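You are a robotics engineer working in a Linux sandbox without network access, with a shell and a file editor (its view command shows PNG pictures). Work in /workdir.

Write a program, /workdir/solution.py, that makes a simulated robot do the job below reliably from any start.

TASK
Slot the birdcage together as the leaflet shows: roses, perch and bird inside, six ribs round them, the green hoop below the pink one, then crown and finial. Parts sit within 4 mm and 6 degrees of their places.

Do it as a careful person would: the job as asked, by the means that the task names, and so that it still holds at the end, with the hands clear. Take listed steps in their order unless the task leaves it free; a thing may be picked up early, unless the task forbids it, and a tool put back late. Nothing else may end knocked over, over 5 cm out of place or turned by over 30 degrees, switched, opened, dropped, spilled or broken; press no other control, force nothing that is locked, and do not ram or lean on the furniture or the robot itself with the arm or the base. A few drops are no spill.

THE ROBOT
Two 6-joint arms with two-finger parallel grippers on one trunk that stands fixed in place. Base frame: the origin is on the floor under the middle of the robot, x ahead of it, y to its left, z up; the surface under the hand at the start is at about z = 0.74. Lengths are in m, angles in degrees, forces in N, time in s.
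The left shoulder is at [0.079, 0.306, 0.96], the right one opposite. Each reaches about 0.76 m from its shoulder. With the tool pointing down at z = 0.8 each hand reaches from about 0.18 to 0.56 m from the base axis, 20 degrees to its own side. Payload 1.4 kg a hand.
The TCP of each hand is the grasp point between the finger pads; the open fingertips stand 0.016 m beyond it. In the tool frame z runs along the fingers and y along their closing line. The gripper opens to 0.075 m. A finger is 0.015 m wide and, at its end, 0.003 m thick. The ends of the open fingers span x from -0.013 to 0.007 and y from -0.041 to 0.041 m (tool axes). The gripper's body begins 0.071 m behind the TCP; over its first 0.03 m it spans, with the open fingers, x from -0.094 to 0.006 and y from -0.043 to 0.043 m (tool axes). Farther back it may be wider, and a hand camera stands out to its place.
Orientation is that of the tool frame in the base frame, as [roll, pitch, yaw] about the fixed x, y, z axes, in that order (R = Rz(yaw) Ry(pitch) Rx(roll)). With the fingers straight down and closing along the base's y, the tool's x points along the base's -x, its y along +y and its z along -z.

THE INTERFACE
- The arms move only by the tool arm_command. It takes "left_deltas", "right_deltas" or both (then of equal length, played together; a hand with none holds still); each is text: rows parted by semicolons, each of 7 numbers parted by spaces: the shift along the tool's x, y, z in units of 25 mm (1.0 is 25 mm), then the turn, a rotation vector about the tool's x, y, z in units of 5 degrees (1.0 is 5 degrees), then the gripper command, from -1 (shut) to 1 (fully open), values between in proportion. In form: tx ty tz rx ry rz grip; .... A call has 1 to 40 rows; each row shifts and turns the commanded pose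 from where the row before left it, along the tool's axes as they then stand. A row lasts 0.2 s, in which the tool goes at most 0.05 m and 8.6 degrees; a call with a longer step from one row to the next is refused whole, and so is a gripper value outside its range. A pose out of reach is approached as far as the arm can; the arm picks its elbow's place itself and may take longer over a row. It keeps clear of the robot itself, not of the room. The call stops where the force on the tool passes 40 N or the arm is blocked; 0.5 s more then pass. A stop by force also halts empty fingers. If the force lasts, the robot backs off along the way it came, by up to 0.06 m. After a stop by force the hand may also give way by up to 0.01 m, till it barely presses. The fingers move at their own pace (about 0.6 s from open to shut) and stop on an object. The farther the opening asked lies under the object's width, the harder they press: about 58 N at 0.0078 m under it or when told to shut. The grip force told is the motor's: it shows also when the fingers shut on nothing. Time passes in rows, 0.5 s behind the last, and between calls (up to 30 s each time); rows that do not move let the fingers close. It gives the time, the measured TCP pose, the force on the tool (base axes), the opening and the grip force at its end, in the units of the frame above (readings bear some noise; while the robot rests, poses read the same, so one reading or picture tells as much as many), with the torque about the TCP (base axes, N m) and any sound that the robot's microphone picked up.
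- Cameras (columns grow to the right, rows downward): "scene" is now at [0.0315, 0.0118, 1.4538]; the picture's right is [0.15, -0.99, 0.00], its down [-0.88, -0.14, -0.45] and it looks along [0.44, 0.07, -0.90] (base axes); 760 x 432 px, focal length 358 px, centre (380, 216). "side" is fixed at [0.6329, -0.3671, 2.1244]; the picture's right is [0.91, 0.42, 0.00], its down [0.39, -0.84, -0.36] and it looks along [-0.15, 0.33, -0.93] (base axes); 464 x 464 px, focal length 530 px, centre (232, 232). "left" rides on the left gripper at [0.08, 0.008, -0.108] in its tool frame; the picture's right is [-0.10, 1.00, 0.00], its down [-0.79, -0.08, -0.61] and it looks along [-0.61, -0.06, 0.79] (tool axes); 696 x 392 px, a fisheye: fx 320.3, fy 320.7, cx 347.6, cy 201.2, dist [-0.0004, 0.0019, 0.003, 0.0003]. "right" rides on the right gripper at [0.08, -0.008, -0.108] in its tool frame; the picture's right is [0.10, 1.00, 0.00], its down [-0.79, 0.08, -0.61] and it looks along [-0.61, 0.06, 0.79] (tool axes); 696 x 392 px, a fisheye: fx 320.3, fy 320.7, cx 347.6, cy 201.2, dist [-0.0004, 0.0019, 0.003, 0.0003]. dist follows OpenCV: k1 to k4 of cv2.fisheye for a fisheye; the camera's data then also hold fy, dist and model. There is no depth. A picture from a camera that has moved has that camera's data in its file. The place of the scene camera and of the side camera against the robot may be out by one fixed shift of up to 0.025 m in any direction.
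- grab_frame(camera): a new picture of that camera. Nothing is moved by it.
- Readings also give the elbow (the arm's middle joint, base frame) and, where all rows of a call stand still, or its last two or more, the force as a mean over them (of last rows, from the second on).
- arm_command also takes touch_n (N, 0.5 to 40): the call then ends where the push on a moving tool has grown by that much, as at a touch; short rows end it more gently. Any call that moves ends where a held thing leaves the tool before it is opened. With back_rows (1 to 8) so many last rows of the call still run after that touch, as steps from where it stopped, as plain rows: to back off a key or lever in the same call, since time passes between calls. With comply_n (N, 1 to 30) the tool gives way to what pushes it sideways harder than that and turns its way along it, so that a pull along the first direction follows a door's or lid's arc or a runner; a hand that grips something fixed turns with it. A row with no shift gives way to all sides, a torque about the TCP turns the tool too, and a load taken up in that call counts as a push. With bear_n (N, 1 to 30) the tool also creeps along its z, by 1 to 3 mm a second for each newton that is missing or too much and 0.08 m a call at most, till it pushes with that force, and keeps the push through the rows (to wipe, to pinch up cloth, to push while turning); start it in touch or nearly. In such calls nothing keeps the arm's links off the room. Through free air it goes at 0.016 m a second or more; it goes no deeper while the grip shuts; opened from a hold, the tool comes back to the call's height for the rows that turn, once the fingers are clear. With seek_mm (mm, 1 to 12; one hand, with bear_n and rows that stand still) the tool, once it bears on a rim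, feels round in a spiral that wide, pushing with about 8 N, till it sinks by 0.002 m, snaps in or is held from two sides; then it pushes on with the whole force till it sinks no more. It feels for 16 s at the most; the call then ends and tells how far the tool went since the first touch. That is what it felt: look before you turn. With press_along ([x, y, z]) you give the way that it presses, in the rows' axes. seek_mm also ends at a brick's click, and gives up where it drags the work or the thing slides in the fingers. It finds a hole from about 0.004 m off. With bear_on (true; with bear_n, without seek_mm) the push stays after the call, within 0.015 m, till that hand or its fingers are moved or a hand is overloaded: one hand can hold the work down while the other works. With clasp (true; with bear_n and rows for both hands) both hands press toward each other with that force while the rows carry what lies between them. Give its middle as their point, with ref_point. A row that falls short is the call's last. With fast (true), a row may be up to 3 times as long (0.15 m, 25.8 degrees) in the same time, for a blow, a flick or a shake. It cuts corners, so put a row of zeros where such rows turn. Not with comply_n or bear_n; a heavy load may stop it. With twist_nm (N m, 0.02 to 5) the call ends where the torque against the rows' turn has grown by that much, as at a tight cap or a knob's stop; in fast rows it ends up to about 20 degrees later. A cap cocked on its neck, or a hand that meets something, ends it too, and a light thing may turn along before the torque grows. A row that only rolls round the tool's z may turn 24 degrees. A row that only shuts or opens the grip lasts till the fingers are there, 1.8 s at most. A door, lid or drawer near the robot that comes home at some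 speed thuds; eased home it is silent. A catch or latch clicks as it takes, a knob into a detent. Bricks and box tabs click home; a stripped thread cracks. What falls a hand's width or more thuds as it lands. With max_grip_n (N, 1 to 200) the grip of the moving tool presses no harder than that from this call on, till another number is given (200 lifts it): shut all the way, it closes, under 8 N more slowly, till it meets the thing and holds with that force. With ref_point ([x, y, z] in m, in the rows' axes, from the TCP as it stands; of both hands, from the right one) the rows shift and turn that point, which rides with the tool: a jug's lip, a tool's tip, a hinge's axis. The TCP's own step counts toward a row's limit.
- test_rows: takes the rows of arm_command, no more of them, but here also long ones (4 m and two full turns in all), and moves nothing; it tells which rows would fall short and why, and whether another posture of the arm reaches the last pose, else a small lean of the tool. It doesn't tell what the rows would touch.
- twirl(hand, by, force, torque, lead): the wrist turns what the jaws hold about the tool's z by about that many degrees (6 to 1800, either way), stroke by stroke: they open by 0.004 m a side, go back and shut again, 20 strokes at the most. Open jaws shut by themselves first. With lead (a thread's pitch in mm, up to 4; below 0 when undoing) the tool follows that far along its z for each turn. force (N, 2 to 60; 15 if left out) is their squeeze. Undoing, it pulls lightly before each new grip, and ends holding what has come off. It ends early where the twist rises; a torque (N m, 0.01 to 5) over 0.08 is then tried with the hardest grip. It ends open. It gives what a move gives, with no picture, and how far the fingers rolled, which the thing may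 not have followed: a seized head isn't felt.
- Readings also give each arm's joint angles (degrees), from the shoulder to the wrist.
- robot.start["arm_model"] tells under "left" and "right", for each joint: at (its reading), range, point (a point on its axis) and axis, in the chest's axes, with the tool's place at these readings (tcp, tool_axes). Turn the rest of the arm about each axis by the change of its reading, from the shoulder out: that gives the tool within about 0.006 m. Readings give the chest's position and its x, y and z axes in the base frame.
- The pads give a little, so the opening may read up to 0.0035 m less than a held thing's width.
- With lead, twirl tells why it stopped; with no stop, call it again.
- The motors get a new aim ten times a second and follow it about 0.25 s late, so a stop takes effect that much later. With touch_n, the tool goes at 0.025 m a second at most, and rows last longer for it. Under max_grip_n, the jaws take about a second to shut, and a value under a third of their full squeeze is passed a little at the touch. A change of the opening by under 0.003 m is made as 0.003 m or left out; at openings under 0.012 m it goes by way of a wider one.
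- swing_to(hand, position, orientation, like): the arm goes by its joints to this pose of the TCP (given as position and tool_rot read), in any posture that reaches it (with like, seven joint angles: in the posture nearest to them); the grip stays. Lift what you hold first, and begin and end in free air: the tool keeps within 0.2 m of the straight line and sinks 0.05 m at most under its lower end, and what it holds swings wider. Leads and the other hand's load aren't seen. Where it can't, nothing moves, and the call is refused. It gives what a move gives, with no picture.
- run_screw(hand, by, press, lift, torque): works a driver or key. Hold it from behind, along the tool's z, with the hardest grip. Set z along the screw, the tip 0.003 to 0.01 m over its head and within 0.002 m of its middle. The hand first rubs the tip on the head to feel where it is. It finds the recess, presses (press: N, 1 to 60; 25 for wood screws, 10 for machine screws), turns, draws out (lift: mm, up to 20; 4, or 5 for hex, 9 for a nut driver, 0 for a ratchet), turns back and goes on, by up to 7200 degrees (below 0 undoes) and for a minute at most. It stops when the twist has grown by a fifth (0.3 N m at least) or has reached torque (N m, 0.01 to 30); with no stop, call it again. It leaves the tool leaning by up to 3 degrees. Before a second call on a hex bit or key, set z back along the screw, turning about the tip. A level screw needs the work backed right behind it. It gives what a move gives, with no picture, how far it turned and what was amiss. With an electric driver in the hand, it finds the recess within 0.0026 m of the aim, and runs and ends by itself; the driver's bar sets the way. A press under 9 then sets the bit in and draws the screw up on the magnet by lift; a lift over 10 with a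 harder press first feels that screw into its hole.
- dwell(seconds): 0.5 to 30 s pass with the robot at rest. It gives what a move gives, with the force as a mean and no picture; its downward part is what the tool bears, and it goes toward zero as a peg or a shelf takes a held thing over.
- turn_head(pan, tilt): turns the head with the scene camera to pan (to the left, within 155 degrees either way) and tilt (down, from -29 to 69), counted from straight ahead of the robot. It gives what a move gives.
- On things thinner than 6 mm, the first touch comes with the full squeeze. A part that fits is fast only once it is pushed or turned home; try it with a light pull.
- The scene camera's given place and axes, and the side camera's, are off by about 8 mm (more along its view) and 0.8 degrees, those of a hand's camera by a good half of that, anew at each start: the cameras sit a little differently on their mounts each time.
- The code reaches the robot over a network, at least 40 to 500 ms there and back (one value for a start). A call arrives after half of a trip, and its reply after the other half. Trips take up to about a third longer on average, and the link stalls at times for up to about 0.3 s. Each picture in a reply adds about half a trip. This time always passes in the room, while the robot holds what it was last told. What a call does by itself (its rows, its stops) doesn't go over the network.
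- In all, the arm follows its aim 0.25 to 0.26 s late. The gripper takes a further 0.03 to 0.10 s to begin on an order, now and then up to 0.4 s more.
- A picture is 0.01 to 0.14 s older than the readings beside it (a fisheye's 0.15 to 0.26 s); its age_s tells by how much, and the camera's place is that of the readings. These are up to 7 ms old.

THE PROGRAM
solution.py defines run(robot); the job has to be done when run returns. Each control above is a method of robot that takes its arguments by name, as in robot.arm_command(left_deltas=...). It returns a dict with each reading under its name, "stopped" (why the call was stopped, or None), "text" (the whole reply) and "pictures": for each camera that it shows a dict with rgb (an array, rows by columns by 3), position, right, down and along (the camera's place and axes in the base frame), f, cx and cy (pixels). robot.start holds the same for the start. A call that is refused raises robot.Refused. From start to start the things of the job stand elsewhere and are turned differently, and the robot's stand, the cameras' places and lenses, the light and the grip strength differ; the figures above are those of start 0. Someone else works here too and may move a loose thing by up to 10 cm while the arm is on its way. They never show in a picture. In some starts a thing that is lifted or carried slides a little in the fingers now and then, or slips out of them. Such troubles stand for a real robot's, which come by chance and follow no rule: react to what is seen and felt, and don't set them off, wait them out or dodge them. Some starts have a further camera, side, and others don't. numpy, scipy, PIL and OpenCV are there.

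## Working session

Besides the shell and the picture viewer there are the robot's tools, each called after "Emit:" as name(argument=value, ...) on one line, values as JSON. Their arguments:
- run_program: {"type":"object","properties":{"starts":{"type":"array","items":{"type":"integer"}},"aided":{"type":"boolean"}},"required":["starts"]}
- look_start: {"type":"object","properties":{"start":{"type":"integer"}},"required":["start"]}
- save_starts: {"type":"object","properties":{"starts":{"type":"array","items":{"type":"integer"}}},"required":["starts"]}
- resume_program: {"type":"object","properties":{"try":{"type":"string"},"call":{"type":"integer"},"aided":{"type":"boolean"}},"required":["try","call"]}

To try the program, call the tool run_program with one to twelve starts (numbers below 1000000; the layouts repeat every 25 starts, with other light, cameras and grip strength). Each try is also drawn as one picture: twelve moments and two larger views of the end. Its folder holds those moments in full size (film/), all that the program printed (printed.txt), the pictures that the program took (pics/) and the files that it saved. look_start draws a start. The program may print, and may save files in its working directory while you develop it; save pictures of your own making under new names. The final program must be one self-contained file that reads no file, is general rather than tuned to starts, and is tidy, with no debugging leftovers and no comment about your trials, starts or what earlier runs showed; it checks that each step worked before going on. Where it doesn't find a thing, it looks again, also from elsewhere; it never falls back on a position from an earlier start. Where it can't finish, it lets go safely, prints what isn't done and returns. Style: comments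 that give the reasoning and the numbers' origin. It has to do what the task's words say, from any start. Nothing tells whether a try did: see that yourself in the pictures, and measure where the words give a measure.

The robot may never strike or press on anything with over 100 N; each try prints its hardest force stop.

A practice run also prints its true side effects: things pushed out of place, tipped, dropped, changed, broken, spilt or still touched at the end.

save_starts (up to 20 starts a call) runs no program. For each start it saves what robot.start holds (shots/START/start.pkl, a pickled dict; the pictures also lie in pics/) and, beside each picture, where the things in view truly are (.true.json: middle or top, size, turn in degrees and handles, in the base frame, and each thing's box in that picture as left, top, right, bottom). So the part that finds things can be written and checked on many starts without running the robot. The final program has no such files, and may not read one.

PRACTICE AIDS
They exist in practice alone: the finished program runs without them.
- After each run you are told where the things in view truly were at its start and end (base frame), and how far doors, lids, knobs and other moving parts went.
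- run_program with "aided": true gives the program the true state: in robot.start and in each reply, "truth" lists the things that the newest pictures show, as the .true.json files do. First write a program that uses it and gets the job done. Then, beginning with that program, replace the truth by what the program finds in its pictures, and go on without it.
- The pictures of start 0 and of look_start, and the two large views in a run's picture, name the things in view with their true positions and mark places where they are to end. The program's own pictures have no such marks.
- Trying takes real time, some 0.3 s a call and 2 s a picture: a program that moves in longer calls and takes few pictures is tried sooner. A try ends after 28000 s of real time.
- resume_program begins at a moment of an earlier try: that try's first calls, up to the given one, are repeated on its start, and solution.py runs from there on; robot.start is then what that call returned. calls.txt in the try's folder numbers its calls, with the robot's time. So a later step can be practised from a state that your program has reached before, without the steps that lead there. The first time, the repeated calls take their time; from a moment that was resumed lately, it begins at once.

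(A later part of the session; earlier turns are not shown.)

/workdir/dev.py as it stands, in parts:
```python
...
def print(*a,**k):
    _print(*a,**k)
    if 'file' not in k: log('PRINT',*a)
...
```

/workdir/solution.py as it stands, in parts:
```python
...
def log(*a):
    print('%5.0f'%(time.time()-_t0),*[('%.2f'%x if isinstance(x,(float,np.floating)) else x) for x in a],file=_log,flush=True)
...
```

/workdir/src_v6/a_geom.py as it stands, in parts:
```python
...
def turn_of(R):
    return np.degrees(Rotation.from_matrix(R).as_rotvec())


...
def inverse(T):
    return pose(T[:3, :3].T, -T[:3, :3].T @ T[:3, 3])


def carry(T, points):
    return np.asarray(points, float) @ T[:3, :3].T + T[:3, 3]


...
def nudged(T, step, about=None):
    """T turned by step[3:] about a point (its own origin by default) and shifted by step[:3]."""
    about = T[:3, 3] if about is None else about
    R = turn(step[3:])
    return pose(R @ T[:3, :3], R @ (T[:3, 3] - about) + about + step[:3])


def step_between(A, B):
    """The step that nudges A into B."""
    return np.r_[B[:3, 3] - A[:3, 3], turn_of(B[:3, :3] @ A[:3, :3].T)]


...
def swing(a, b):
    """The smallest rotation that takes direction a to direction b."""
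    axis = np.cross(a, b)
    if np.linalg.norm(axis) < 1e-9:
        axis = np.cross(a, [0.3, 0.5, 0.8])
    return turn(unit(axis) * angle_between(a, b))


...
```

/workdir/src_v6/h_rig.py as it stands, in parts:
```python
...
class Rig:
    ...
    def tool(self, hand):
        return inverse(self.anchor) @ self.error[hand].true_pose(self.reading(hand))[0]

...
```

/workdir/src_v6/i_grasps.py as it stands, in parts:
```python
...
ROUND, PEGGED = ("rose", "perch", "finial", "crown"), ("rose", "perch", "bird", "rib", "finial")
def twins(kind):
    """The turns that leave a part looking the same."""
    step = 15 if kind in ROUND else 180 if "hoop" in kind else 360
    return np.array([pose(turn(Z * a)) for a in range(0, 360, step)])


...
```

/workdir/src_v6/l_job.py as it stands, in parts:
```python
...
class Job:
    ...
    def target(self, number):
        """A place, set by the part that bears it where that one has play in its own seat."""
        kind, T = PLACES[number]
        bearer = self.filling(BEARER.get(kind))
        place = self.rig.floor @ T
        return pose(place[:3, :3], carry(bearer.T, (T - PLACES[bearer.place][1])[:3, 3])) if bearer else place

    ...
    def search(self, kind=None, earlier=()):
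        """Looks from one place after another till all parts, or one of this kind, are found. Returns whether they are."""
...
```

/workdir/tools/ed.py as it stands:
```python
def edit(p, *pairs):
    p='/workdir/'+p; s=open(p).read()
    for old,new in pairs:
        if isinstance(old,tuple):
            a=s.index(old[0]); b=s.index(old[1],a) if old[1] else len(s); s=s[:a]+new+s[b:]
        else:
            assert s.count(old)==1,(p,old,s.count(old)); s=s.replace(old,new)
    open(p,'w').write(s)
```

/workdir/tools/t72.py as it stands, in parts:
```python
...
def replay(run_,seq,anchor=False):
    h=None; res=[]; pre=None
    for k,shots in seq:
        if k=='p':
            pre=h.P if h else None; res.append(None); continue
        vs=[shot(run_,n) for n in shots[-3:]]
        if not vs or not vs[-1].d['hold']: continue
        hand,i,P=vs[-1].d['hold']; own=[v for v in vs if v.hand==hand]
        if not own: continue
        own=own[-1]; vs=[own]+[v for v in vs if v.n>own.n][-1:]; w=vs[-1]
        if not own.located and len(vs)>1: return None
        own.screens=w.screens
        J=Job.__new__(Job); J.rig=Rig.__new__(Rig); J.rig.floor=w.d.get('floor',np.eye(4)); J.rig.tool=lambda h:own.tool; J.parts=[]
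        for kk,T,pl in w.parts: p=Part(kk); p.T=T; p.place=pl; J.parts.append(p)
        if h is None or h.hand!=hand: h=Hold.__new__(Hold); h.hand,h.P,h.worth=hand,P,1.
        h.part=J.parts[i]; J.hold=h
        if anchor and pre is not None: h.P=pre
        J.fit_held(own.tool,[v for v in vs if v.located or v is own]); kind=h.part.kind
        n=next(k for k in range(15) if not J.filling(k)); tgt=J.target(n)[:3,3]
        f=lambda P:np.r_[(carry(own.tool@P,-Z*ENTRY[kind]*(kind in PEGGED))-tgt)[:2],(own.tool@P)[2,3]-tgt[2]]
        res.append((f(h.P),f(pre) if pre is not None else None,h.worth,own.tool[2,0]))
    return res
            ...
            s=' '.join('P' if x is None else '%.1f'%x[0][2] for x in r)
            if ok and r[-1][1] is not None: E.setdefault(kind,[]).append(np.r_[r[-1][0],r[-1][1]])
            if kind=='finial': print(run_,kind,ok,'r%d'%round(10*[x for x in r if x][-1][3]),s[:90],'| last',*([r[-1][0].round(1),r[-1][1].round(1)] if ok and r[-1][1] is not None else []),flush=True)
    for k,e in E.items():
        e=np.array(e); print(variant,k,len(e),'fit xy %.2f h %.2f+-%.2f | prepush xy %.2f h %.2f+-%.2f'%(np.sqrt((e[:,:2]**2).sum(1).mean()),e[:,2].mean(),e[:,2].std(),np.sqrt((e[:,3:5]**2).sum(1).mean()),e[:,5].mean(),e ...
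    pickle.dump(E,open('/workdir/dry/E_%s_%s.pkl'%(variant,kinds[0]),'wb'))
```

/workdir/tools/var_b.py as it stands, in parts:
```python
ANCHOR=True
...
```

View /workdir/v/a.png

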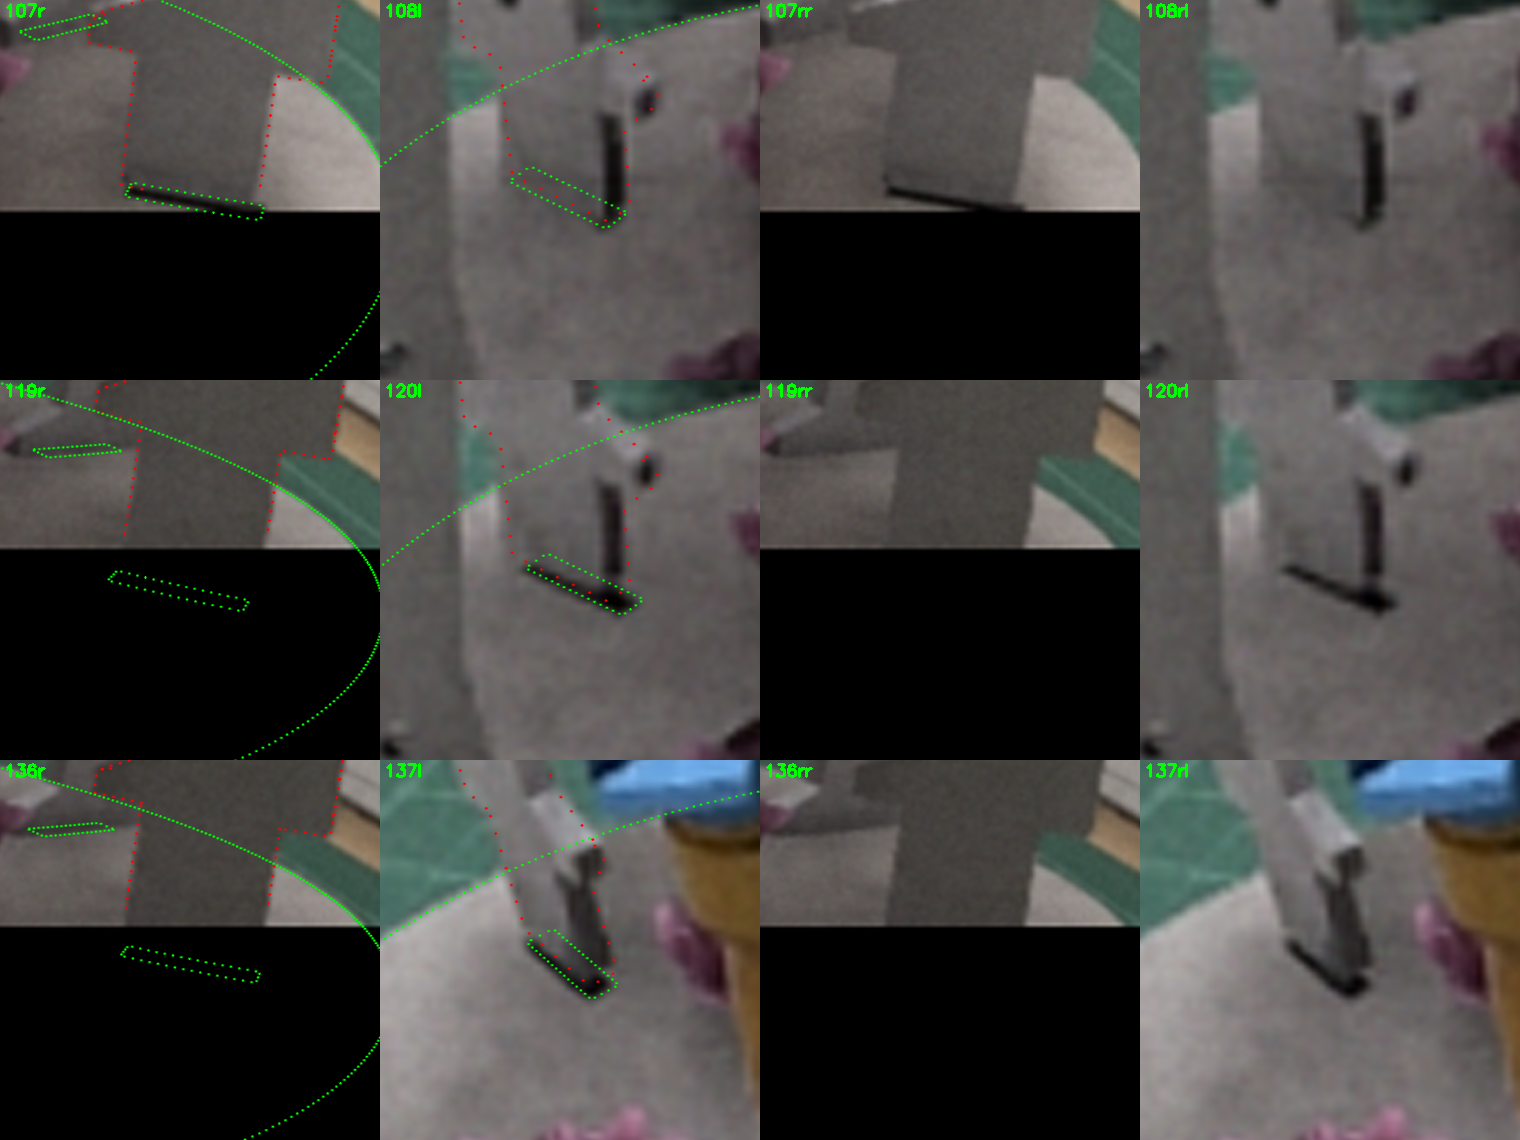

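```bash
cd /workdir && cat > tools/t73.py <<'E'
import glob,re,collections,sys
S=collections.defaultdict(list)
for d in sorted(sum((glob.glob('/workdir/runs/%s_start*'%r) for r in sys.argv[1:]),[])):
    kind=None; cur=None
    for l in open(d+'/log.txt'):
        m=re.search(r'FILL \d+ (.*) t=',l)
        if m: kind=m[1]
        m=re.search(r'  insert (\w) w(\d+)',l)
        if m: cur=[kind+(' edge' if kind=='rib' and int(m[2])>5 else ''),0,0]
        if cur and '  push ' in l: cur[1]+=1
        if cur and "'touch_n': 20" in l: cur[2]+=1
        if cur and ('=refit '+kind in l or 'PRINT' in l): S[cur[0]].append('%d%s%s'%(cur[1],'p'*cur[2],'!' if 'PRINT' in l else '')); cur=None
for k,v in S.items(): print(k,dict(sorted(collections.Counter(v).items())))
E
python tools/t73.py 017 018 019; cat dry/s0.txt dry/sb.txt
```

```text
rose {'1': 70, '1p': 2}
perch {'0!': 1, '1': 23, '1p': 1}
bird {'1': 27, '1!': 1, '2': 1, '4': 1}
rib {'0!': 4, '1': 144, '1!': 1, '1p': 6, '2': 3, '2!': 1, '2p': 1, '4': 1}
green hoop {'0!': 3, '1p': 21, '1ppp': 1, '1ppppp!': 3, '2pppp!': 1}
pink hoop {'0!': 2, '1p': 23, '2p': 1}
crown {'1': 26}
finial {'0!': 1, '1': 15, '1p': 4, '1p!': 1, '3!': 1, '4p': 1, '4p!': 1, '4pp!': 2}
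rib edge {'1': 9, '1p': 1, '2': 1, '2p': 1, '6!': 3}
```

```bash
cd /workdir && sleep 240; cat dry/s0.txt dry/sb.txt; ps aux | grep t72 | wc -l
```

```text
3
```

```bash
cd /workdir && cat src/a_geom.py src/i_grasps.py
```

```text
import collections
import contextlib
import copy
import functools
import itertools

import cv2
import numpy as np
from scipy.linalg import block_diag
from scipy.ndimage import minimum_filter1d
from scipy.spatial import ConvexHull, cKDTree
from scipy.spatial.distance import cdist
from scipy.spatial.transform import Rotation

# ----------------------------------------------------------------------------------------------
# Poses. Lengths are in mm and angles in degrees throughout; a pose is a 4 x 4 matrix.
# ----------------------------------------------------------------------------------------------

X, Y, Z = np.eye(3)


def unit(v):
    v = np.asarray(v, float)
    return v / (np.linalg.norm(v, axis=-1, keepdims=True) + 1e-12)


def turn(vector):
    """Rotation matrix of a rotation vector in degrees."""
    return cv2.Rodrigues(np.radians(np.asarray(vector, float)))[0]


def turn_of(R):
    return np.degrees(Rotation.from_matrix(R).as_rotvec())


def pose(R=None, p=(0, 0, 0)):
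    T = np.eye(4)
    if R is not None:
        T[:3, :3] = R
    T[:3, 3] = p
    return T


def inverse(T):
    return pose(T[:3, :3].T, -T[:3, :3].T @ T[:3, 3])


def carry(T, points):
    return np.asarray(points, float) @ T[:3, :3].T + T[:3, 3]


def shifted(T, by):
    return pose(T[:3, :3], T[:3, 3] + by)


def nudged(T, step, about=None):
    """T turned by step[3:] about a point (its own origin by default) and shifted by step[:3]."""
    about = T[:3, 3] if about is None else about
    R = turn(step[3:])
    return pose(R @ T[:3, :3], R @ (T[:3, 3] - about) + about + step[:3])


def step_between(A, B):
    """The step that nudges A into B."""
    return np.r_[B[:3, 3] - A[:3, 3], turn_of(B[:3, :3] @ A[:3, :3].T)]


def spread_of(mm, degrees, R=np.eye(3)):
    """The covariance of a step, from its spreads along and about the axes of R."""
    both = np.kron(np.eye(2), R)
    return both @ np.diag(np.r_[np.broadcast_to(mm, 3), np.broadcast_to(degrees, 3)] ** 2.0) @ both.T


def spread_at(covariance, offset):
    """The same uncertainty, told for steps about a point that lies offset away."""
    lever = np.eye(6)
    lever[:3, 3:] = np.radians(np.cross(np.eye(3), offset)).T
    return lever @ covariance @ lever.T


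def spread_turned(covariance, R):
    both = np.kron(np.eye(2), R)
    return both @ covariance @ both.T


def angle_between(a, b):
    return np.degrees(np.arccos(np.clip(np.sum(unit(a) * unit(b), -1), -1, 1)))


def swing(a, b):
    """The smallest rotation that takes direction a to direction b."""
    axis = np.cross(a, b)
    if np.linalg.norm(axis) < 1e-9:
        axis = np.cross(a, [0.3, 0.5, 0.8])
    return turn(unit(axis) * angle_between(a, b))


def heading(degrees):
    a = np.radians(degrees)
    return np.stack([np.cos(a), np.sin(a), np.zeros_like(a)], -1)
# ----------------------------------------------------------------------------------------------
# Grasps, and where each part belongs
# ----------------------------------------------------------------------------------------------

# G is the tool's pose in the part's frame. cost ranks them: 0 for a firm, plain hold, 3 for a makeshift.
Grasp = collections.namedtuple("Grasp", "G width cost")
SPARE = 18              # the jaws open by so much more than the part is wide, where there is room


def fan(centre, closing, width, cost=0.0, depths=(7,), both_ways=True, step=15):
    """All grasps that close along one line, the fingers coming from any side. depth: the line's z in the tool."""
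    closing = unit(closing)
    first = unit(np.cross(closing, Z if abs(closing[2]) < 0.9 else X))
    grasps = []
    for y in (closing, -closing)[:1 + both_ways]:
        for angle, depth in itertools.product(range(0, 360, step), depths):
            z = turn(y * angle) @ first
            x = np.cross(y, z)
            # The pad's middle lies further back in x the further up the finger it is.
            grasps.append(Grasp(pose(np.c_[x, y, z], np.array(centre) - depth * z + 0.3 * (14 - depth) * x), width,
                                cost + 0.15 * max(depth - 7, 0)))
    return grasps


def off_a_top(grasps, up, underside):
    """For a flat part that lies on the mat: these grasps raised till the fingertips end 1 mm over its underside."""
    raised = []
    for G, width, cost in grasps:
        if G[:3, 2] @ up < -0.6:
            lowest = (carry(G, [[FINGER_FRONT, 0, 16], [FINGER[0, 1], 0, 16]]) @ up).min()
            raised.append(Grasp(shifted(G, up * (underside + 1 - lowest)), width, cost + 1))
    return raised


def rib_grasps():
    """By its faces at various heights, or, less firmly, by its edges. The lower, the nearer the hold is to the tab."""
    grasps = [g for r, z, cost in ((63, 22, 0.5), (60.5, 50, 0), (59, 75, 0), (55.5, 100, 0.2), (52.5, 120, 0.8), (24, 149, 3.5))
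              for g in fan([r - SLOT_RADIUS, 0, z], Y, RIB_THICKNESS, cost, depths=(3, 9))]
    for r, z, width, cost in ((63.2, 22, 18, 2.4), (60, 58, 12.5, 2.8), (59, 75, 14, 3.0)):
        edges = fan([r - SLOT_RADIUS, 0, z], X, width, cost)
        grasps += edges + off_a_top(edges, Y, -RIB_THICKNESS / 2) + off_a_top(edges, -Y, -RIB_THICKNESS / 2)
    return grasps


def bird_grasps():
    """Across the wings; by the tail; from the peg's tip to the back; from beak to tail; by the head; or round the
    breast, one pad in the hollow behind the head."""
    grasps = fan([-1, 0, 15], Y, 22, depths=(7, 11)) + fan([-22, 0, 16.5], [0.42, 0, 0.91], 2, 3.0, depths=(9, 13))
    grasps += fan([-2, 0, 8.5], [-0.15, 0, 1], 34, 3.5, depths=(8, 12)) + fan([0, 0, 22], [1, 0, 0.15], 53, 2.2, depths=(8, 12))
    grasps += [g for yaw in (50, 70, 90, 110, 130) for g in fan([13.5, 0, 27], heading(yaw), 14, 3.5, depths=(11,))]
    spine, nape = turn(-Y * 32)[:, 0], turn(-Y * 32)[:, 2]      # a plane square to nape touches both back and head
    for lean in range(-60, 61, 15):
        around = fan([8.3, 0, 18.5], turn(spine * lean) @ nape, 23, 1.0 + abs(lean) / 100, depths=(8, 12))
        grasps += [g for g in around if abs(g.G[:3, 2] @ spine) < 0.6]
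    return grasps


def hoop_grasps(inner):
    return fan([-inner - 26, 0, 3], Y, 14, depths=(10, 13), step=5)


def without_clashes(kind, grasps):
    """Those grasps whose open fingers come in clear of the part itself, and that shut on nothing wider."""
    tree, kept = cKDTree(SOLIDS[kind].skin(1.5)), []
    for grasp in grasps:
        gaps = []
        for opening, back in ((grasp.width + 4, 0), (grasp.width + SPARE, 15), (grasp.width + SPARE, 35)):
            centres, radii = gripper_balls(round(opening))
            gaps.append(tree.query(carry(grasp.G, centres - Z * back), distance_upper_bound=50)[0] - radii)
            gaps.append(gaps[-1][centres[:, 2] < -70] - 4)          # the body keeps further off than the fingers
        if np.concatenate(gaps).min() > 0:
            kept.append(grasp)
    return kept


# A round part's twins stand in for the grasps that close the other way round.
GRASPS = {kind: without_clashes(kind, grasps) for kind, grasps in {
    "rose": fan(Z * 15.5, Y, 27, depths=(5, 9), both_ways=False, step=10),
    "perch": (fan(Z * 46.5, Y, 16, depths=(7, 11), both_ways=False, step=10)
              + fan(Z * 24, Y, 14, 1.0, depths=(7, 11), both_ways=False, step=10)
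              + fan(Z * 20.5, Z, 61, 3.0, depths=(10,), step=360)),                 # end to end
    "finial": fan(Z * 15, Y, 16, depths=(7, 11), both_ways=False, step=10),
    "crown": fan(Z * 6.5, Y, 55, depths=(10, 13), both_ways=False, step=10),
    "bird": bird_grasps(),
    "rib": rib_grasps(),
    "green hoop": hoop_grasps(GREEN_INNER),
    "pink hoop": hoop_grasps(PINK_INNER),
}.items()}

ROUND, PEGGED = ("rose", "perch", "finial", "crown"), ("rose", "perch", "bird", "rib", "finial")


def twins(kind):
    """The turns that leave a part looking the same."""
    step = 15 if kind in ROUND else 180 if "hoop" in kind else 360
    return np.array([pose(turn(Z * a)) for a in range(0, 360, step)])


def in_slot(angle):
    return pose(turn(Z * angle), heading(angle) * SLOT_RADIUS + Z * FLOOR_TOP)


def over_floor(height, yaw=0.0):
    return pose(turn(Z * yaw), Z * (FLOOR_TOP + height))


# The leaflet's order. The far ribs go in first, while the near side is still open to reach through. The hoops lie on
# the ribs' two ledges with their tabs front and back, the crown on the ribs' shoulders; the bird looks to the right.
PLACES = ([("rose", pose(p=heading(angle) * ROSE_RADIUS + Z * FLOOR_TOP)) for angle in ROSE_ANGLES]
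          + [("perch", over_floor(0)), ("bird", over_floor(51, -70))]
          + [("rib", in_slot(angle)) for angle in SLOT_ANGLES]
          + [("green hoop", over_floor(35)), ("pink hoop", over_floor(88)), ("crown", over_floor(155)),
             ("finial", over_floor(176))])
IN_RACK = [pose(turn(Z * 180), [-14.3, 145 + 46 * k, RACK_TOP]) for k in range(6)]
ON_RAILS = {"green hoop": pose(p=[10, -187, 8]), "pink hoop": pose(p=[10, -366, 8])}


def first_place(kind):
    return [name for name, _ in PLACES].index(kind)


# How far above its place a part first has to fit (a peg's length; for the green hoop the upper ledge, for the pink one
# where the ribs' arcs begin), and how far above it the part is free to move sideways.
ENTRY = {"rose": 8, "perch": 10, "bird": 8, "rib": 18, "green hoop": 52, "pink hoop": 24, "crown": 10, "finial": 8}
FREE = {"rose": 20, "perch": 22, "bird": 18, "rib": 28, "green hoop": 145, "pink hoop": 93, "crown": 22, "finial": 18}
# The place whose part bears a kind, where that part has play in its own seat; and the place that, once filled, shuts it in.
BEARER = {"bird": 3, "finial": 13}
SHUT_IN_BY = {"rose": 8, "perch": 4, "bird": 8, "rib": 11, "green hoop": 12, "pink hoop": 13, "crown": 14}
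STAND_OFF = 35          # the hand comes in, and backs off, by this much

# away is the direction from the tool's pose to its stand-off: back along the fingers, or else straight up.
Stance = collections.namedtuple("Stance", "cost hand grasp tool opening away")


def moved(poses, by):
    poses = np.array(poses)
    poses[..., :3, 3] += by
    return poses


def backed(poses):
    return moved(poses, -STAND_OFF * poses[..., :3, 2])


def stand_off(stance):
    return shifted(stance.tool, STAND_OFF * stance.away)


def stances(room, hand, kind, T, lift, grasps, margin=1.0, turns=None):
    """The ways in which a hand can hold a part that is at T, open there, back off, and go up by lift; best first.

    Plans are made with a margin of 1; less is asked of a hold that is already taken, or where there is no other way.
    turns are further poses of the part, relative to T, that will do as well."""
    if not grasps:
        return []
    tools = (T @ (twins(kind) if turns is None else turns))[:, None] @ np.array([g.G for g in grasps])
    which, tools = np.tile(np.arange(len(grasps)), len(tools)), tools.reshape(-1, 4, 4)
    reach = np.minimum(*(joints_for(hand, room.board @ poses)[1] for poses in (tools, moved(tools, Z * lift))))
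    left = reach > 7 * margin
    left[left] = room.roughly_clear(tools[left], 2 * margin)
    widths, itself, found = np.array([g.width for g in grasps])[which], cKDTree(carry(T, SOLIDS[kind].skin())), []

    def sieve(those, gaps, by, jaws):
        gaps = np.minimum(gaps, room.clearance(hand, moved(tools[those], by), jaws))
        return those[gaps > 2.5 * margin], gaps[gaps > 2.5 * margin]

    for width in set(widths):
        rest, least = np.nonzero(left & (widths == width))[0], 30.0
        for up, jaws in ((0, width + 6), (lift / 2, width), (lift, width)):
            rest, least = sieve(rest, least, up * Z, jaws)
        for spare, upward in itertools.product((SPARE, 10, 6), (False, True)):
            away, opening = np.where(upward, Z, -tools[:, :3, 2]), min(width + spare, WIDEST)
            use = left[rest] & (joints_for(hand, room.board @ moved(tools[rest], STAND_OFF * away[rest]))[1] > 5 * margin)
            those, gaps = rest[use], least[use]
            for back in (0, 15, STAND_OFF):
                those, gaps = sieve(those, gaps, back * away[those], opening)
                if upward and back:
                    centres, radii = gripper_balls(round(opening))
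                    apart = itself.query(place_all(moved(tools[those], back * Z), centres), distance_upper_bound=40)[0] - radii
                    those, gaps = those[apart.min(1) > 1.5], gaps[apart.min(1) > 1.5]
            # A hold turns out some degrees off the planned one, which swings the camera and the wrist by some 8 mm.
            risks = max(margin - 0.4, 0) * np.maximum(10 - room.outer_clearance(hand, tools[those]), 0)
            for k, gap, risk in zip(those, gaps, risks):
                left[k], grasp = False, grasps[which[k]]
                cost = grasp.cost / 2 + (SPARE - spare) ** 2 / 45 + 0.2 * upward + 6 / gap + 25 / min(reach[k], 35) + risk
                found.append(Stance(cost, hand, grasp, tools[k], opening, away[k]))
    return sorted(found, key=lambda s: s.cost)


def best_of_each(stances_):
    """The cheapest stance for each hand and grasp, from a list that is sorted by cost."""
    best = {}
    for stance in stances_:
        best.setdefault((stance.hand, id(stance.grasp)), stance)
    return best
```

```bash
cd /workdir && sleep 300; cat dry/s0.txt dry/sb.txt; ps aux | grep t72 | wc -l
```

```text
0 rose 72 fit xy 0.73 h -0.16+-0.30 | prepush xy 0.64 h -0.10+-0.24
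0 perch 24 fit xy 0.56 h -1.12+-0.26 | prepush xy 1.52 h -0.61+-0.31
0 bird 24 fit xy 1.70 h 0.18+-0.53 | prepush xy 1.70 h 0.08+-0.39
0 crown 23 fit xy 0.95 h -0.12+-0.63 | prepush xy 0.90 h -0.03+-0.62
b rose 72 fit xy 0.73 h -0.20+-0.30 | prepush xy 0.64 h -0.16+-0.25
b perch 24 fit xy 0.63 h -0.84+-0.26 | prepush xy 1.50 h -0.70+-0.28
b bird 24 fit xy 1.79 h 0.13+-0.47 | prepush xy 1.82 h 0.04+-0.37
b crown 23 fit xy 0.96 h -0.15+-0.65 | prepush xy 0.92 h -0.03+-0.61
{'rose': (array([ 0.  , -0.09]), array([0.13, 0.16])), 'perch': (array([-0.63, -0.39]), array([0.23, 0.15])), 'bird': (array([-0.18, -0.15]), array([0.32, 0.26])), 'crown': (array([ 0.15, -0.04]), array([0.42, 0.34]))}
1
```

```bash
cd /workdir && python - <<'E'
exec(open('tools/ed.py').read())
edit('tools/t72.py',("h.hand,h.P,h.worth=hand,P,1.","h.hand,h.P,h.first,h.worth=hand,P,P,1.; h.width=own.opening"),
("(own.tool@P)[2,3]-tgt[2]]","(own.tool@P)[2,3]-tgt[2],rot(own.tool@P)]"),
("        f=lambda P:","        rot=lambda T:turn_of(swing(Z,T[:3,2])) if kind in ROUND else min(((J.target(n)@t)[:3,:3].T@step_between(J.target(n)@t,T)[3:] for t in twins(kind)),key=np.linalg.norm)\n        f=lambda P:"),
("h.worth,own.tool[2,0]))","h.worth,own.tool[2,0],h.width))"),
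("if ok and r[-1][1] is not None: E.setdefault(kind,[])","if ok and r[-1][1] is not None and np.abs(r[-1][0][:2]).max()<9: E.setdefault(kind+(' edge' if kind=='rib' and r[-1][4]>6 else ''),[])"),
("if kind=='finial': print","if kind=='rib' and ok and r[-1][1] is not None and r[-1][4]>6: print(run_,'edge',' '.join('P' if x is None else '%.1f'%x[0][5] for x in r))\n            if kind=='finial': print"),
("np.sqrt((e[:,3:5]**2).sum(1).mean()),e[:,5].mean(),e[:,5].std()),flush=True)","np.sqrt((e[:,6:8]**2).sum(1).mean()),e[:,8].mean(),e[:,8].std()),'rot rms',np.sqrt((e[:,[3,4,5,9,10,11]]**2).mean(0)),flush=True)"))
E
cat > tools/var_c.py <<'E'
exec(open('/workdir/tools/var_b.py').read()); ANCHOR=False; LEAK=.5
_fh2=Job.fit_held
def fit_held(s,t,v):
    h=s.hold; M=h.P@inverse(h.first); h.P=nudged(h.first,np.r_[carry(M,Z*7)-Z*7,turn_of(M[:3,:3])]*[1,LEAK,1,LEAK,1,LEAK],Z*7); _fh2(s,t,v)
Job.fit_held=fit_held
E
export OMP_NUM_THREADS=1 OPENBLAS_NUM_THREADS=1; R=$(cat dry/R.txt | cut -d' ' -f9-)
(python tools/t72.py c rib,green_hoop,pink_hoop $R > dry/rc.txt 2>&1; python tools/t72.py c finial,rose,perch,bird,crown $(cat dry/R.txt) > dry/sc.txt 2>&1 ) > /dev/null 2>&1 &
(python tools/t72.py 0 rib,green_hoop,pink_hoop $R > dry/r0.txt 2>&1; python tools/t72.py 0 finial,rose,perch,bird,crown $(cat dry/R.txt) > dry/s0.txt 2>&1 ) > /dev/null 2>&1 &
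sleep 570; cat dry/r0.txt dry/rc.txt
```

```text
18s59 edge -60.5 -0.9 -0.6 P -0.4 P -0.2 -0.5 0.1 P 0.5 P 0.5 0.0 P 0.4 -0.7 P -0.1 -0.5 1.5 1.1 P 1.6 0.3 P 0.6
18s60 edge -61.4 -1.2 -0.2 P -0.5 P -1.5 -0.6 P -0.6 P 0.1 -0.1 P 0.3 -0.2 P -0.1 -0.5 1.4 0.8 0.6 0.4 P 0.2
18s63 edge -59.9 -0.2 -0.2 P -0.5
18s79 edge -61.2 0.2 0.4 P 0.4 0.7 P 0.7 0.3
19s26 edge -60.2 0.4 0.5 P 0.9
19s68 edge -61.9 -1.3 -0.3 P -0.2 -0.8 P -1.1 -0.4 P 0.1 -0.5 P -0.4 0.7 P 0.9 -0.3 P -0.4 -0.7 2.1 1.2 0.6 P 0.3
0 rib 81 fit xy 0.70 h 0.12+-0.58 | prepush xy 1.10 h 0.24+-0.50 rot rms [0.28 0.41 0.37 0.26 0.37 0.32]
0 green hoop 15 fit xy 1.30 h 1.04+-0.40 | prepush xy 1.22 h 0.64+-1.38 rot rms [0.25 1.04 0.26 0.23 1.09 0.29]
0 pink hoop 16 fit xy 0.98 h 0.97+-0.31 | prepush xy 0.87 h 1.02+-0.35 rot rms [0.14 1.1  0.29 0.16 1.09 0.38]
0 rib edge 6 fit xy 0.71 h 0.44+-0.13 | prepush xy 1.63 h 0.24+-0.15 rot rms [0.72 0.24 0.52 0.57 0.17 0.42]
18s59 edge -60.4 -0.1 1.2 P 1.9 P 2.5 2.6 2.5 P 3.4 P 3.8 3.4 P 3.5 3.1 P 3.5 4.2 4.4 2.4 P 2.4 0.9 P 0.8
18s60 edge -61.1 -0.7 0.5 P 0.9 P 0.8 2.0 P 2.3 P 2.9 2.6 P 3.2 3.1 P 3.5 4.1 4.5 3.1 2.4 1.7 P 0.5
18s63 edge -59.4 0.5 0.1 P 0.2
18s79 edge -61.0 -0.2 -0.2 P -0.1 -0.0 P -0.1 -0.5
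19s26 edge -60.0 0.2 0.1 P 0.2
19s68 edge -61.5 0.0 1.5 P 2.2 2.5 P 2.0 2.9 P 3.6 3.5 P 4.0 4.6 P 4.7 3.7 P 4.0 4.3 4.9 2.2 1.1 P 0.7
c rib 81 fit xy 0.63 h 0.13+-0.55 | prepush xy 1.09 h 0.47+-1.28 rot rms [0.28 0.38 0.99 0.27 0.35 1.01]
c green hoop 15 fit xy 1.30 h 1.01+-0.41 | prepush xy 1.22 h 0.64+-1.38 rot rms [0.24 1.02 0.27 0.23 1.08 0.3 ]
c pink hoop 16 fit xy 0.99 h 0.95+-0.31 | prepush xy 0.87 h 1.01+-0.35 rot rms [0.13 1.09 0.31 0.13 1.08 0.4 ]
c rib edge 6 fit xy 0.66 h 0.33+-0.25 | prepush xy 1.83 h 0.24+-0.09 rot rms [0.79 0.29 0.52 0.68 0.21 0.81]
{'rib': (array([0.32, 0.21]), array([0.22, 0.18])), 'green hoop': (array([-0.  ,  0.05]), array([0.13, 0.14])), 'pink hoop': (array([-0.03,  0.12]), array([0.07, 0.06]))}
```

```bash
cd /workdir && cat > tools/var_d.py <<'E'
exec(open('/workdir/tools/var_c.py').read())
_fh3=Job.fit_held
def fit_held(s,t,v):
    h=s.hold
    if not hasattr(h,'al') and h.part.solid.radius>50:
        h.al=1; k=np.abs(h.first[1,:3]).argmax(); c=h.first[:3,k]*np.sign(h.first[1,k]); r=turn_of(swing(c,Y)); AL.setdefault(h.part.kind+str(k),[]).append(r)
        h.P=h.first=nudged(h.first,np.r_[0,0,0,r],Z*7)
    _fh3(s,t,v)
Job.fit_held=fit_held; AL={}
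atexit.register(lambda:print('aligned by',{k:np.sqrt(np.mean(np.square(v),0)).round(2) for k,v in AL.items()}))
E
sleep 420; cat dry/s0.txt | tail -5; cat dry/sc.txt | cut -c1-170
```

```text
0 rose 72 fit xy 0.73 h -0.16+-0.30 | prepush xy 0.64 h -0.10+-0.24 rot rms [0.81 0.79 0.   0.62 0.49 0.  ]
0 perch 24 fit xy 0.56 h -1.12+-0.26 | prepush xy 1.52 h -0.61+-0.31 rot rms [0.81 0.62 0.   0.54 0.58 0.  ]
0 bird 24 fit xy 1.70 h 0.18+-0.53 | prepush xy 1.70 h 0.08+-0.39 rot rms [0.96 1.89 0.76 0.36 0.67 0.3 ]
0 crown 23 fit xy 0.95 h -0.12+-0.63 | prepush xy 0.90 h -0.03+-0.62 rot rms [0.85 1.11 0.   0.8  0.98 0.  ]
0 finial 16 fit xy 2.38 h 0.79+-0.47 | prepush xy 2.41 h 0.69+-0.48 rot rms [1.1  1.07 0.   1.01 0.83 0.  ]
17s27 finial True r-8 -164.7 18.6 11.0 P 1.1 1.0 | last [-3.1  3.3  1.  -0.5 -1.3  0. ] [-3.2  3.3  1.  -0.9 -1.3  0. ]
17s33 finial True r-8 -164.0 19.2 10.2 P 1.0 0.8 | last [-3.1  2.3  0.8 -0.3 -1.4  0. ] [-3.1  1.9  0.6 -1.3 -1.2  0. ]
17s47 finial True r-5 -164.1 19.0 10.4 P 0.1 -0.2 | last [-1.6 -0.2 -0.2 -1.3  1.   0. ] [-1.   0.2 -0.2  1.  -1.   0. ]
17s49 finial True r-8 -163.4 16.9 9.2 P 0.3 | last [-1.  -0.2  0.3  0.2 -0.1  0. ] [-0.9 -0.2  0.3  0.1  0.1  0. ]
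17s53 finial True r-8 -169.9 18.3 9.4 P 0.8 0.7 | last [-3.1  2.2  0.7  0.3  0.3  0. ] [-2.9  2.1  0.8 -0.6 -0.6  0. ]
18s57 finial True r-8 -164.6 17.7 9.8 P 1.0 1.0 | last [-0.7  0.4  1.   1.5 -1.4  0. ] [-0.7  0.1  1.   0.5 -1.6  0. ]
18s59 finial False r5 -169.7 17.5 8.9 P 1.0 1.1 4.6 5.9 4.7 4.0 3.9 4.1 4.2 P 5.0 5.2 3.1 5.1 3.7 3.9 P 3.6 4.3  | last
18s59 finial False r-6 -160.7 18.4 9.6 P 0.7 2.0 | last
18s59 finial False r-7 83.2 91.5 27.8 P 10.4 1.9 1.9 1.7 | last
18s62 finial False r4 -169.3 18.3 7.8 P 7.8 6.3 5.5 P 5.8 5.8 4.6 4.0 3.5 4.6 4.4 3.7 P -1.9 -1.3 7.8 8.2 9.5 P  | last
18s62 finial False r4 30.3 15.8 10.2 9.5 8.4 8.2 P -1.2 0.5 3.0 3.8 6.0 6.2 6.1 7.5 7.0 P 5.3 P 5.3 6.5 4.6 4.7  | last
18s63 finial True r-7 -164.3 20.3 8.2 10.4 P 1.0 0.8 | last [-2.1  0.2  0.8  1.3  1.5  0. ] [-2.1  0.4  0.8  0.6  0.5  0. ]
18s65 finial True r8 -166.0 15.4 10.0 P 1.6 1.3 1.6 | last [-3.2 -0.   1.6  2.4 -1.   0. ] [-3.9  0.2  1.   2.9  0.3  0. ]
18s79 finial True r-8 -163.8 20.1 10.6 P 0.8 0.3 | last [-1.5 -0.9  0.3 -0.4  0.   0. ] [ 1.4  0.9 -0.1  0.6 -1.4  0. ]
19s26 finial True r-5 -163.7 20.1 9.9 P 0.3 | last [ 1.6 -0.8  0.3 -0.  -0.5  0. ] [ 1.8 -0.7  0.2  0.1 -0.7  0. ]
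19s34 finial True r4 -169.8 20.8 9.9 P 1.3 1.4 1.1 1.3 | last [-1.6  1.6  1.3  5.9  0.   0. ] [-1.6  1.6  1.5  6.2  0.2  0. ]
19s37 finial True r5 -169.9 19.6 9.5 P 1.4 0.9 | last [-2.  -1.   0.9  0.2 -0.6  0. ] [-2.3 -1.4  0.5 -0.7  0.1  0. ]
19s50 finial True r4 -170.6 13.9 10.9 P 1.8 1.3 1.0 | last [-0.3  0.3  1.   0.7 -0.3  0. ] [-0.4  1.6  1.5  4.1 -0.3  0. ]
19s56 finial True r-7 -165.3 19.0 11.1 P 0.7 0.7 | last [-2.3  1.8  0.7  0.9  0.8  0. ] [-1.4  1.1  0.5 -0.2 -0.5  0. ]
19s68 finial True r-7 -164.7 20.5 9.6 P 0.5 0.7 1.0 | last [-2.6 -0.2  1.  -0.1 -0.1  0. ] [-2.6 -0.1  1.1  0.4 -0.8  0. ]
19s70 finial False r4 -168.5 18.9 10.5 P 1.2 1.2 1.1 5.2 4.9 5.9 7.0 6.2 6.3 5.5 7.5 P 4.7 4.5 P 2.3 6.5 5.4 6.8 | last
19s70 finial False r4 18.3 12.5 11.8 9.3 P 1.3 1.1 11.4 10.2 11.4 P 11.0 P 10.8 11.4 P 1.7 1.3 2.0 | last
19s71 finial True r-5 -162.6 15.9 9.4 P 0.2 1.1 | last [-0.3 -0.5  1.1 -1.2  0.9  0. ] [-0.2 -0.3  1.2 -0.2  0.1  0. ]
c rose 72 fit xy 0.70 h -0.20+-0.30 | prepush xy 0.61 h -0.15+-0.25 rot rms [0.83 0.8  0.   0.65 0.49 0.  ]
c perch 24 fit xy 0.63 h -0.84+-0.26 | prepush xy 1.51 h -0.70+-0.28 rot rms [0.82 0.67 0.   0.6  0.64 0.  ]
c bird 24 fit xy 1.86 h 0.14+-0.48 | prepush xy 1.86 h 0.05+-0.36 rot rms [1.7  1.82 1.4  0.88 0.87 1.1 ]
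c crown 23 fit xy 0.97 h -0.16+-0.64 | prepush xy 0.92 h -0.03+-0.61 rot rms [1.17 0.93 0.   1.24 0.97 0.  ]
c finial 16 fit xy 2.52 h 0.80+-0.42 | prepush xy 2.52 h 0.72+-0.49 rot rms [1.76 0.87 0.   2.08 0.81 0.  ]
{'rose': (array([ 0.  , -0.09]), array([0.13, 0.16])), 'perch': (array([-0.63, -0.39]), array([0.23, 0.16])), 'bird': (array([-0.18, -0.16]), array([0.32, 0.25])), 'crown
```

```bash
cd /workdir && export OMP_NUM_THREADS=1 OPENBLAS_NUM_THREADS=1; 
python tools/t72.py d rib $(cat dry/R.txt | cut -d' ' -f9-16) > dry/rd1.txt 2>&1 & python tools/t72.py d rib $(cat dry/R.txt | cut -d' ' -f17-) > dry/rd2.txt 2>&1; wait; cat dry/rd1.txt dry/rd2.txt
```

```text
18s59 edge -60.5 -0.2 1.1 P 1.8 P 2.3 2.5 2.5 P 3.3 P 3.7 3.2 P 3.4 3.0 P 3.4 4.1 4.3 2.4 P 2.4 0.9 P 0.8
18s60 edge -61.3 -0.9 0.3 P 0.7 P 0.6 1.8 P 2.1 P 2.8 2.5 P 3.0 2.9 P 3.3 3.8 4.2 2.5 1.8 1.5 P 0.4
18s63 edge -59.9 0.3 -0.1 P 0.1
18s79 edge -60.9 -0.2 -0.2 P -0.2 -0.0 P -0.1 -0.5
d rib 35 fit xy 0.69 h 0.08+-0.57 | prepush xy 1.24 h 0.67+-1.83 rot rms [0.31 0.34 0.85 0.28 0.42 0.88]
d rib edge 4 fit xy 0.70 h 0.23+-0.29 | prepush xy 1.92 h 0.27+-0.08 rot rms [0.76 0.3  0.51 0.75 0.25 0.8 ]
aligned by {'rib1': array([0.27, 0.  , 0.3 ]), 'rib0': array([0.36, 0.  , 0.26])}
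{'rib': (array([0.33, 0.22]), array([0.21, 0.18]))}
19s26 edge -60.0 0.2 0.1 P 0.2
19s68 edge -61.6 -0.1 1.4 P 2.2 2.4 P 1.9 2.8 P 3.5 3.4 P 3.9 4.5 P 4.6 3.6 P 3.9 4.3 4.9 2.1 1.1 P 0.7
d rib 46 fit xy 0.58 h 0.17+-0.56 | prepush xy 0.94 h 0.32+-0.55 rot rms [0.25 0.41 1.05 0.25 0.28 1.09]
d rib edge 2 fit xy 0.39 h 0.39+-0.19 | prepush xy 1.69 h 0.19+-0.08 rot rms [0.46 0.27 0.49 0.53 0.1  0.62]
aligned by {'rib1': array([0.24, 0.  , 0.26]), 'rib0': array([0.34, 0.  , 0.47])}
{'rib': (array([0.31, 0.22]), array([0.24, 0.18]))}
```

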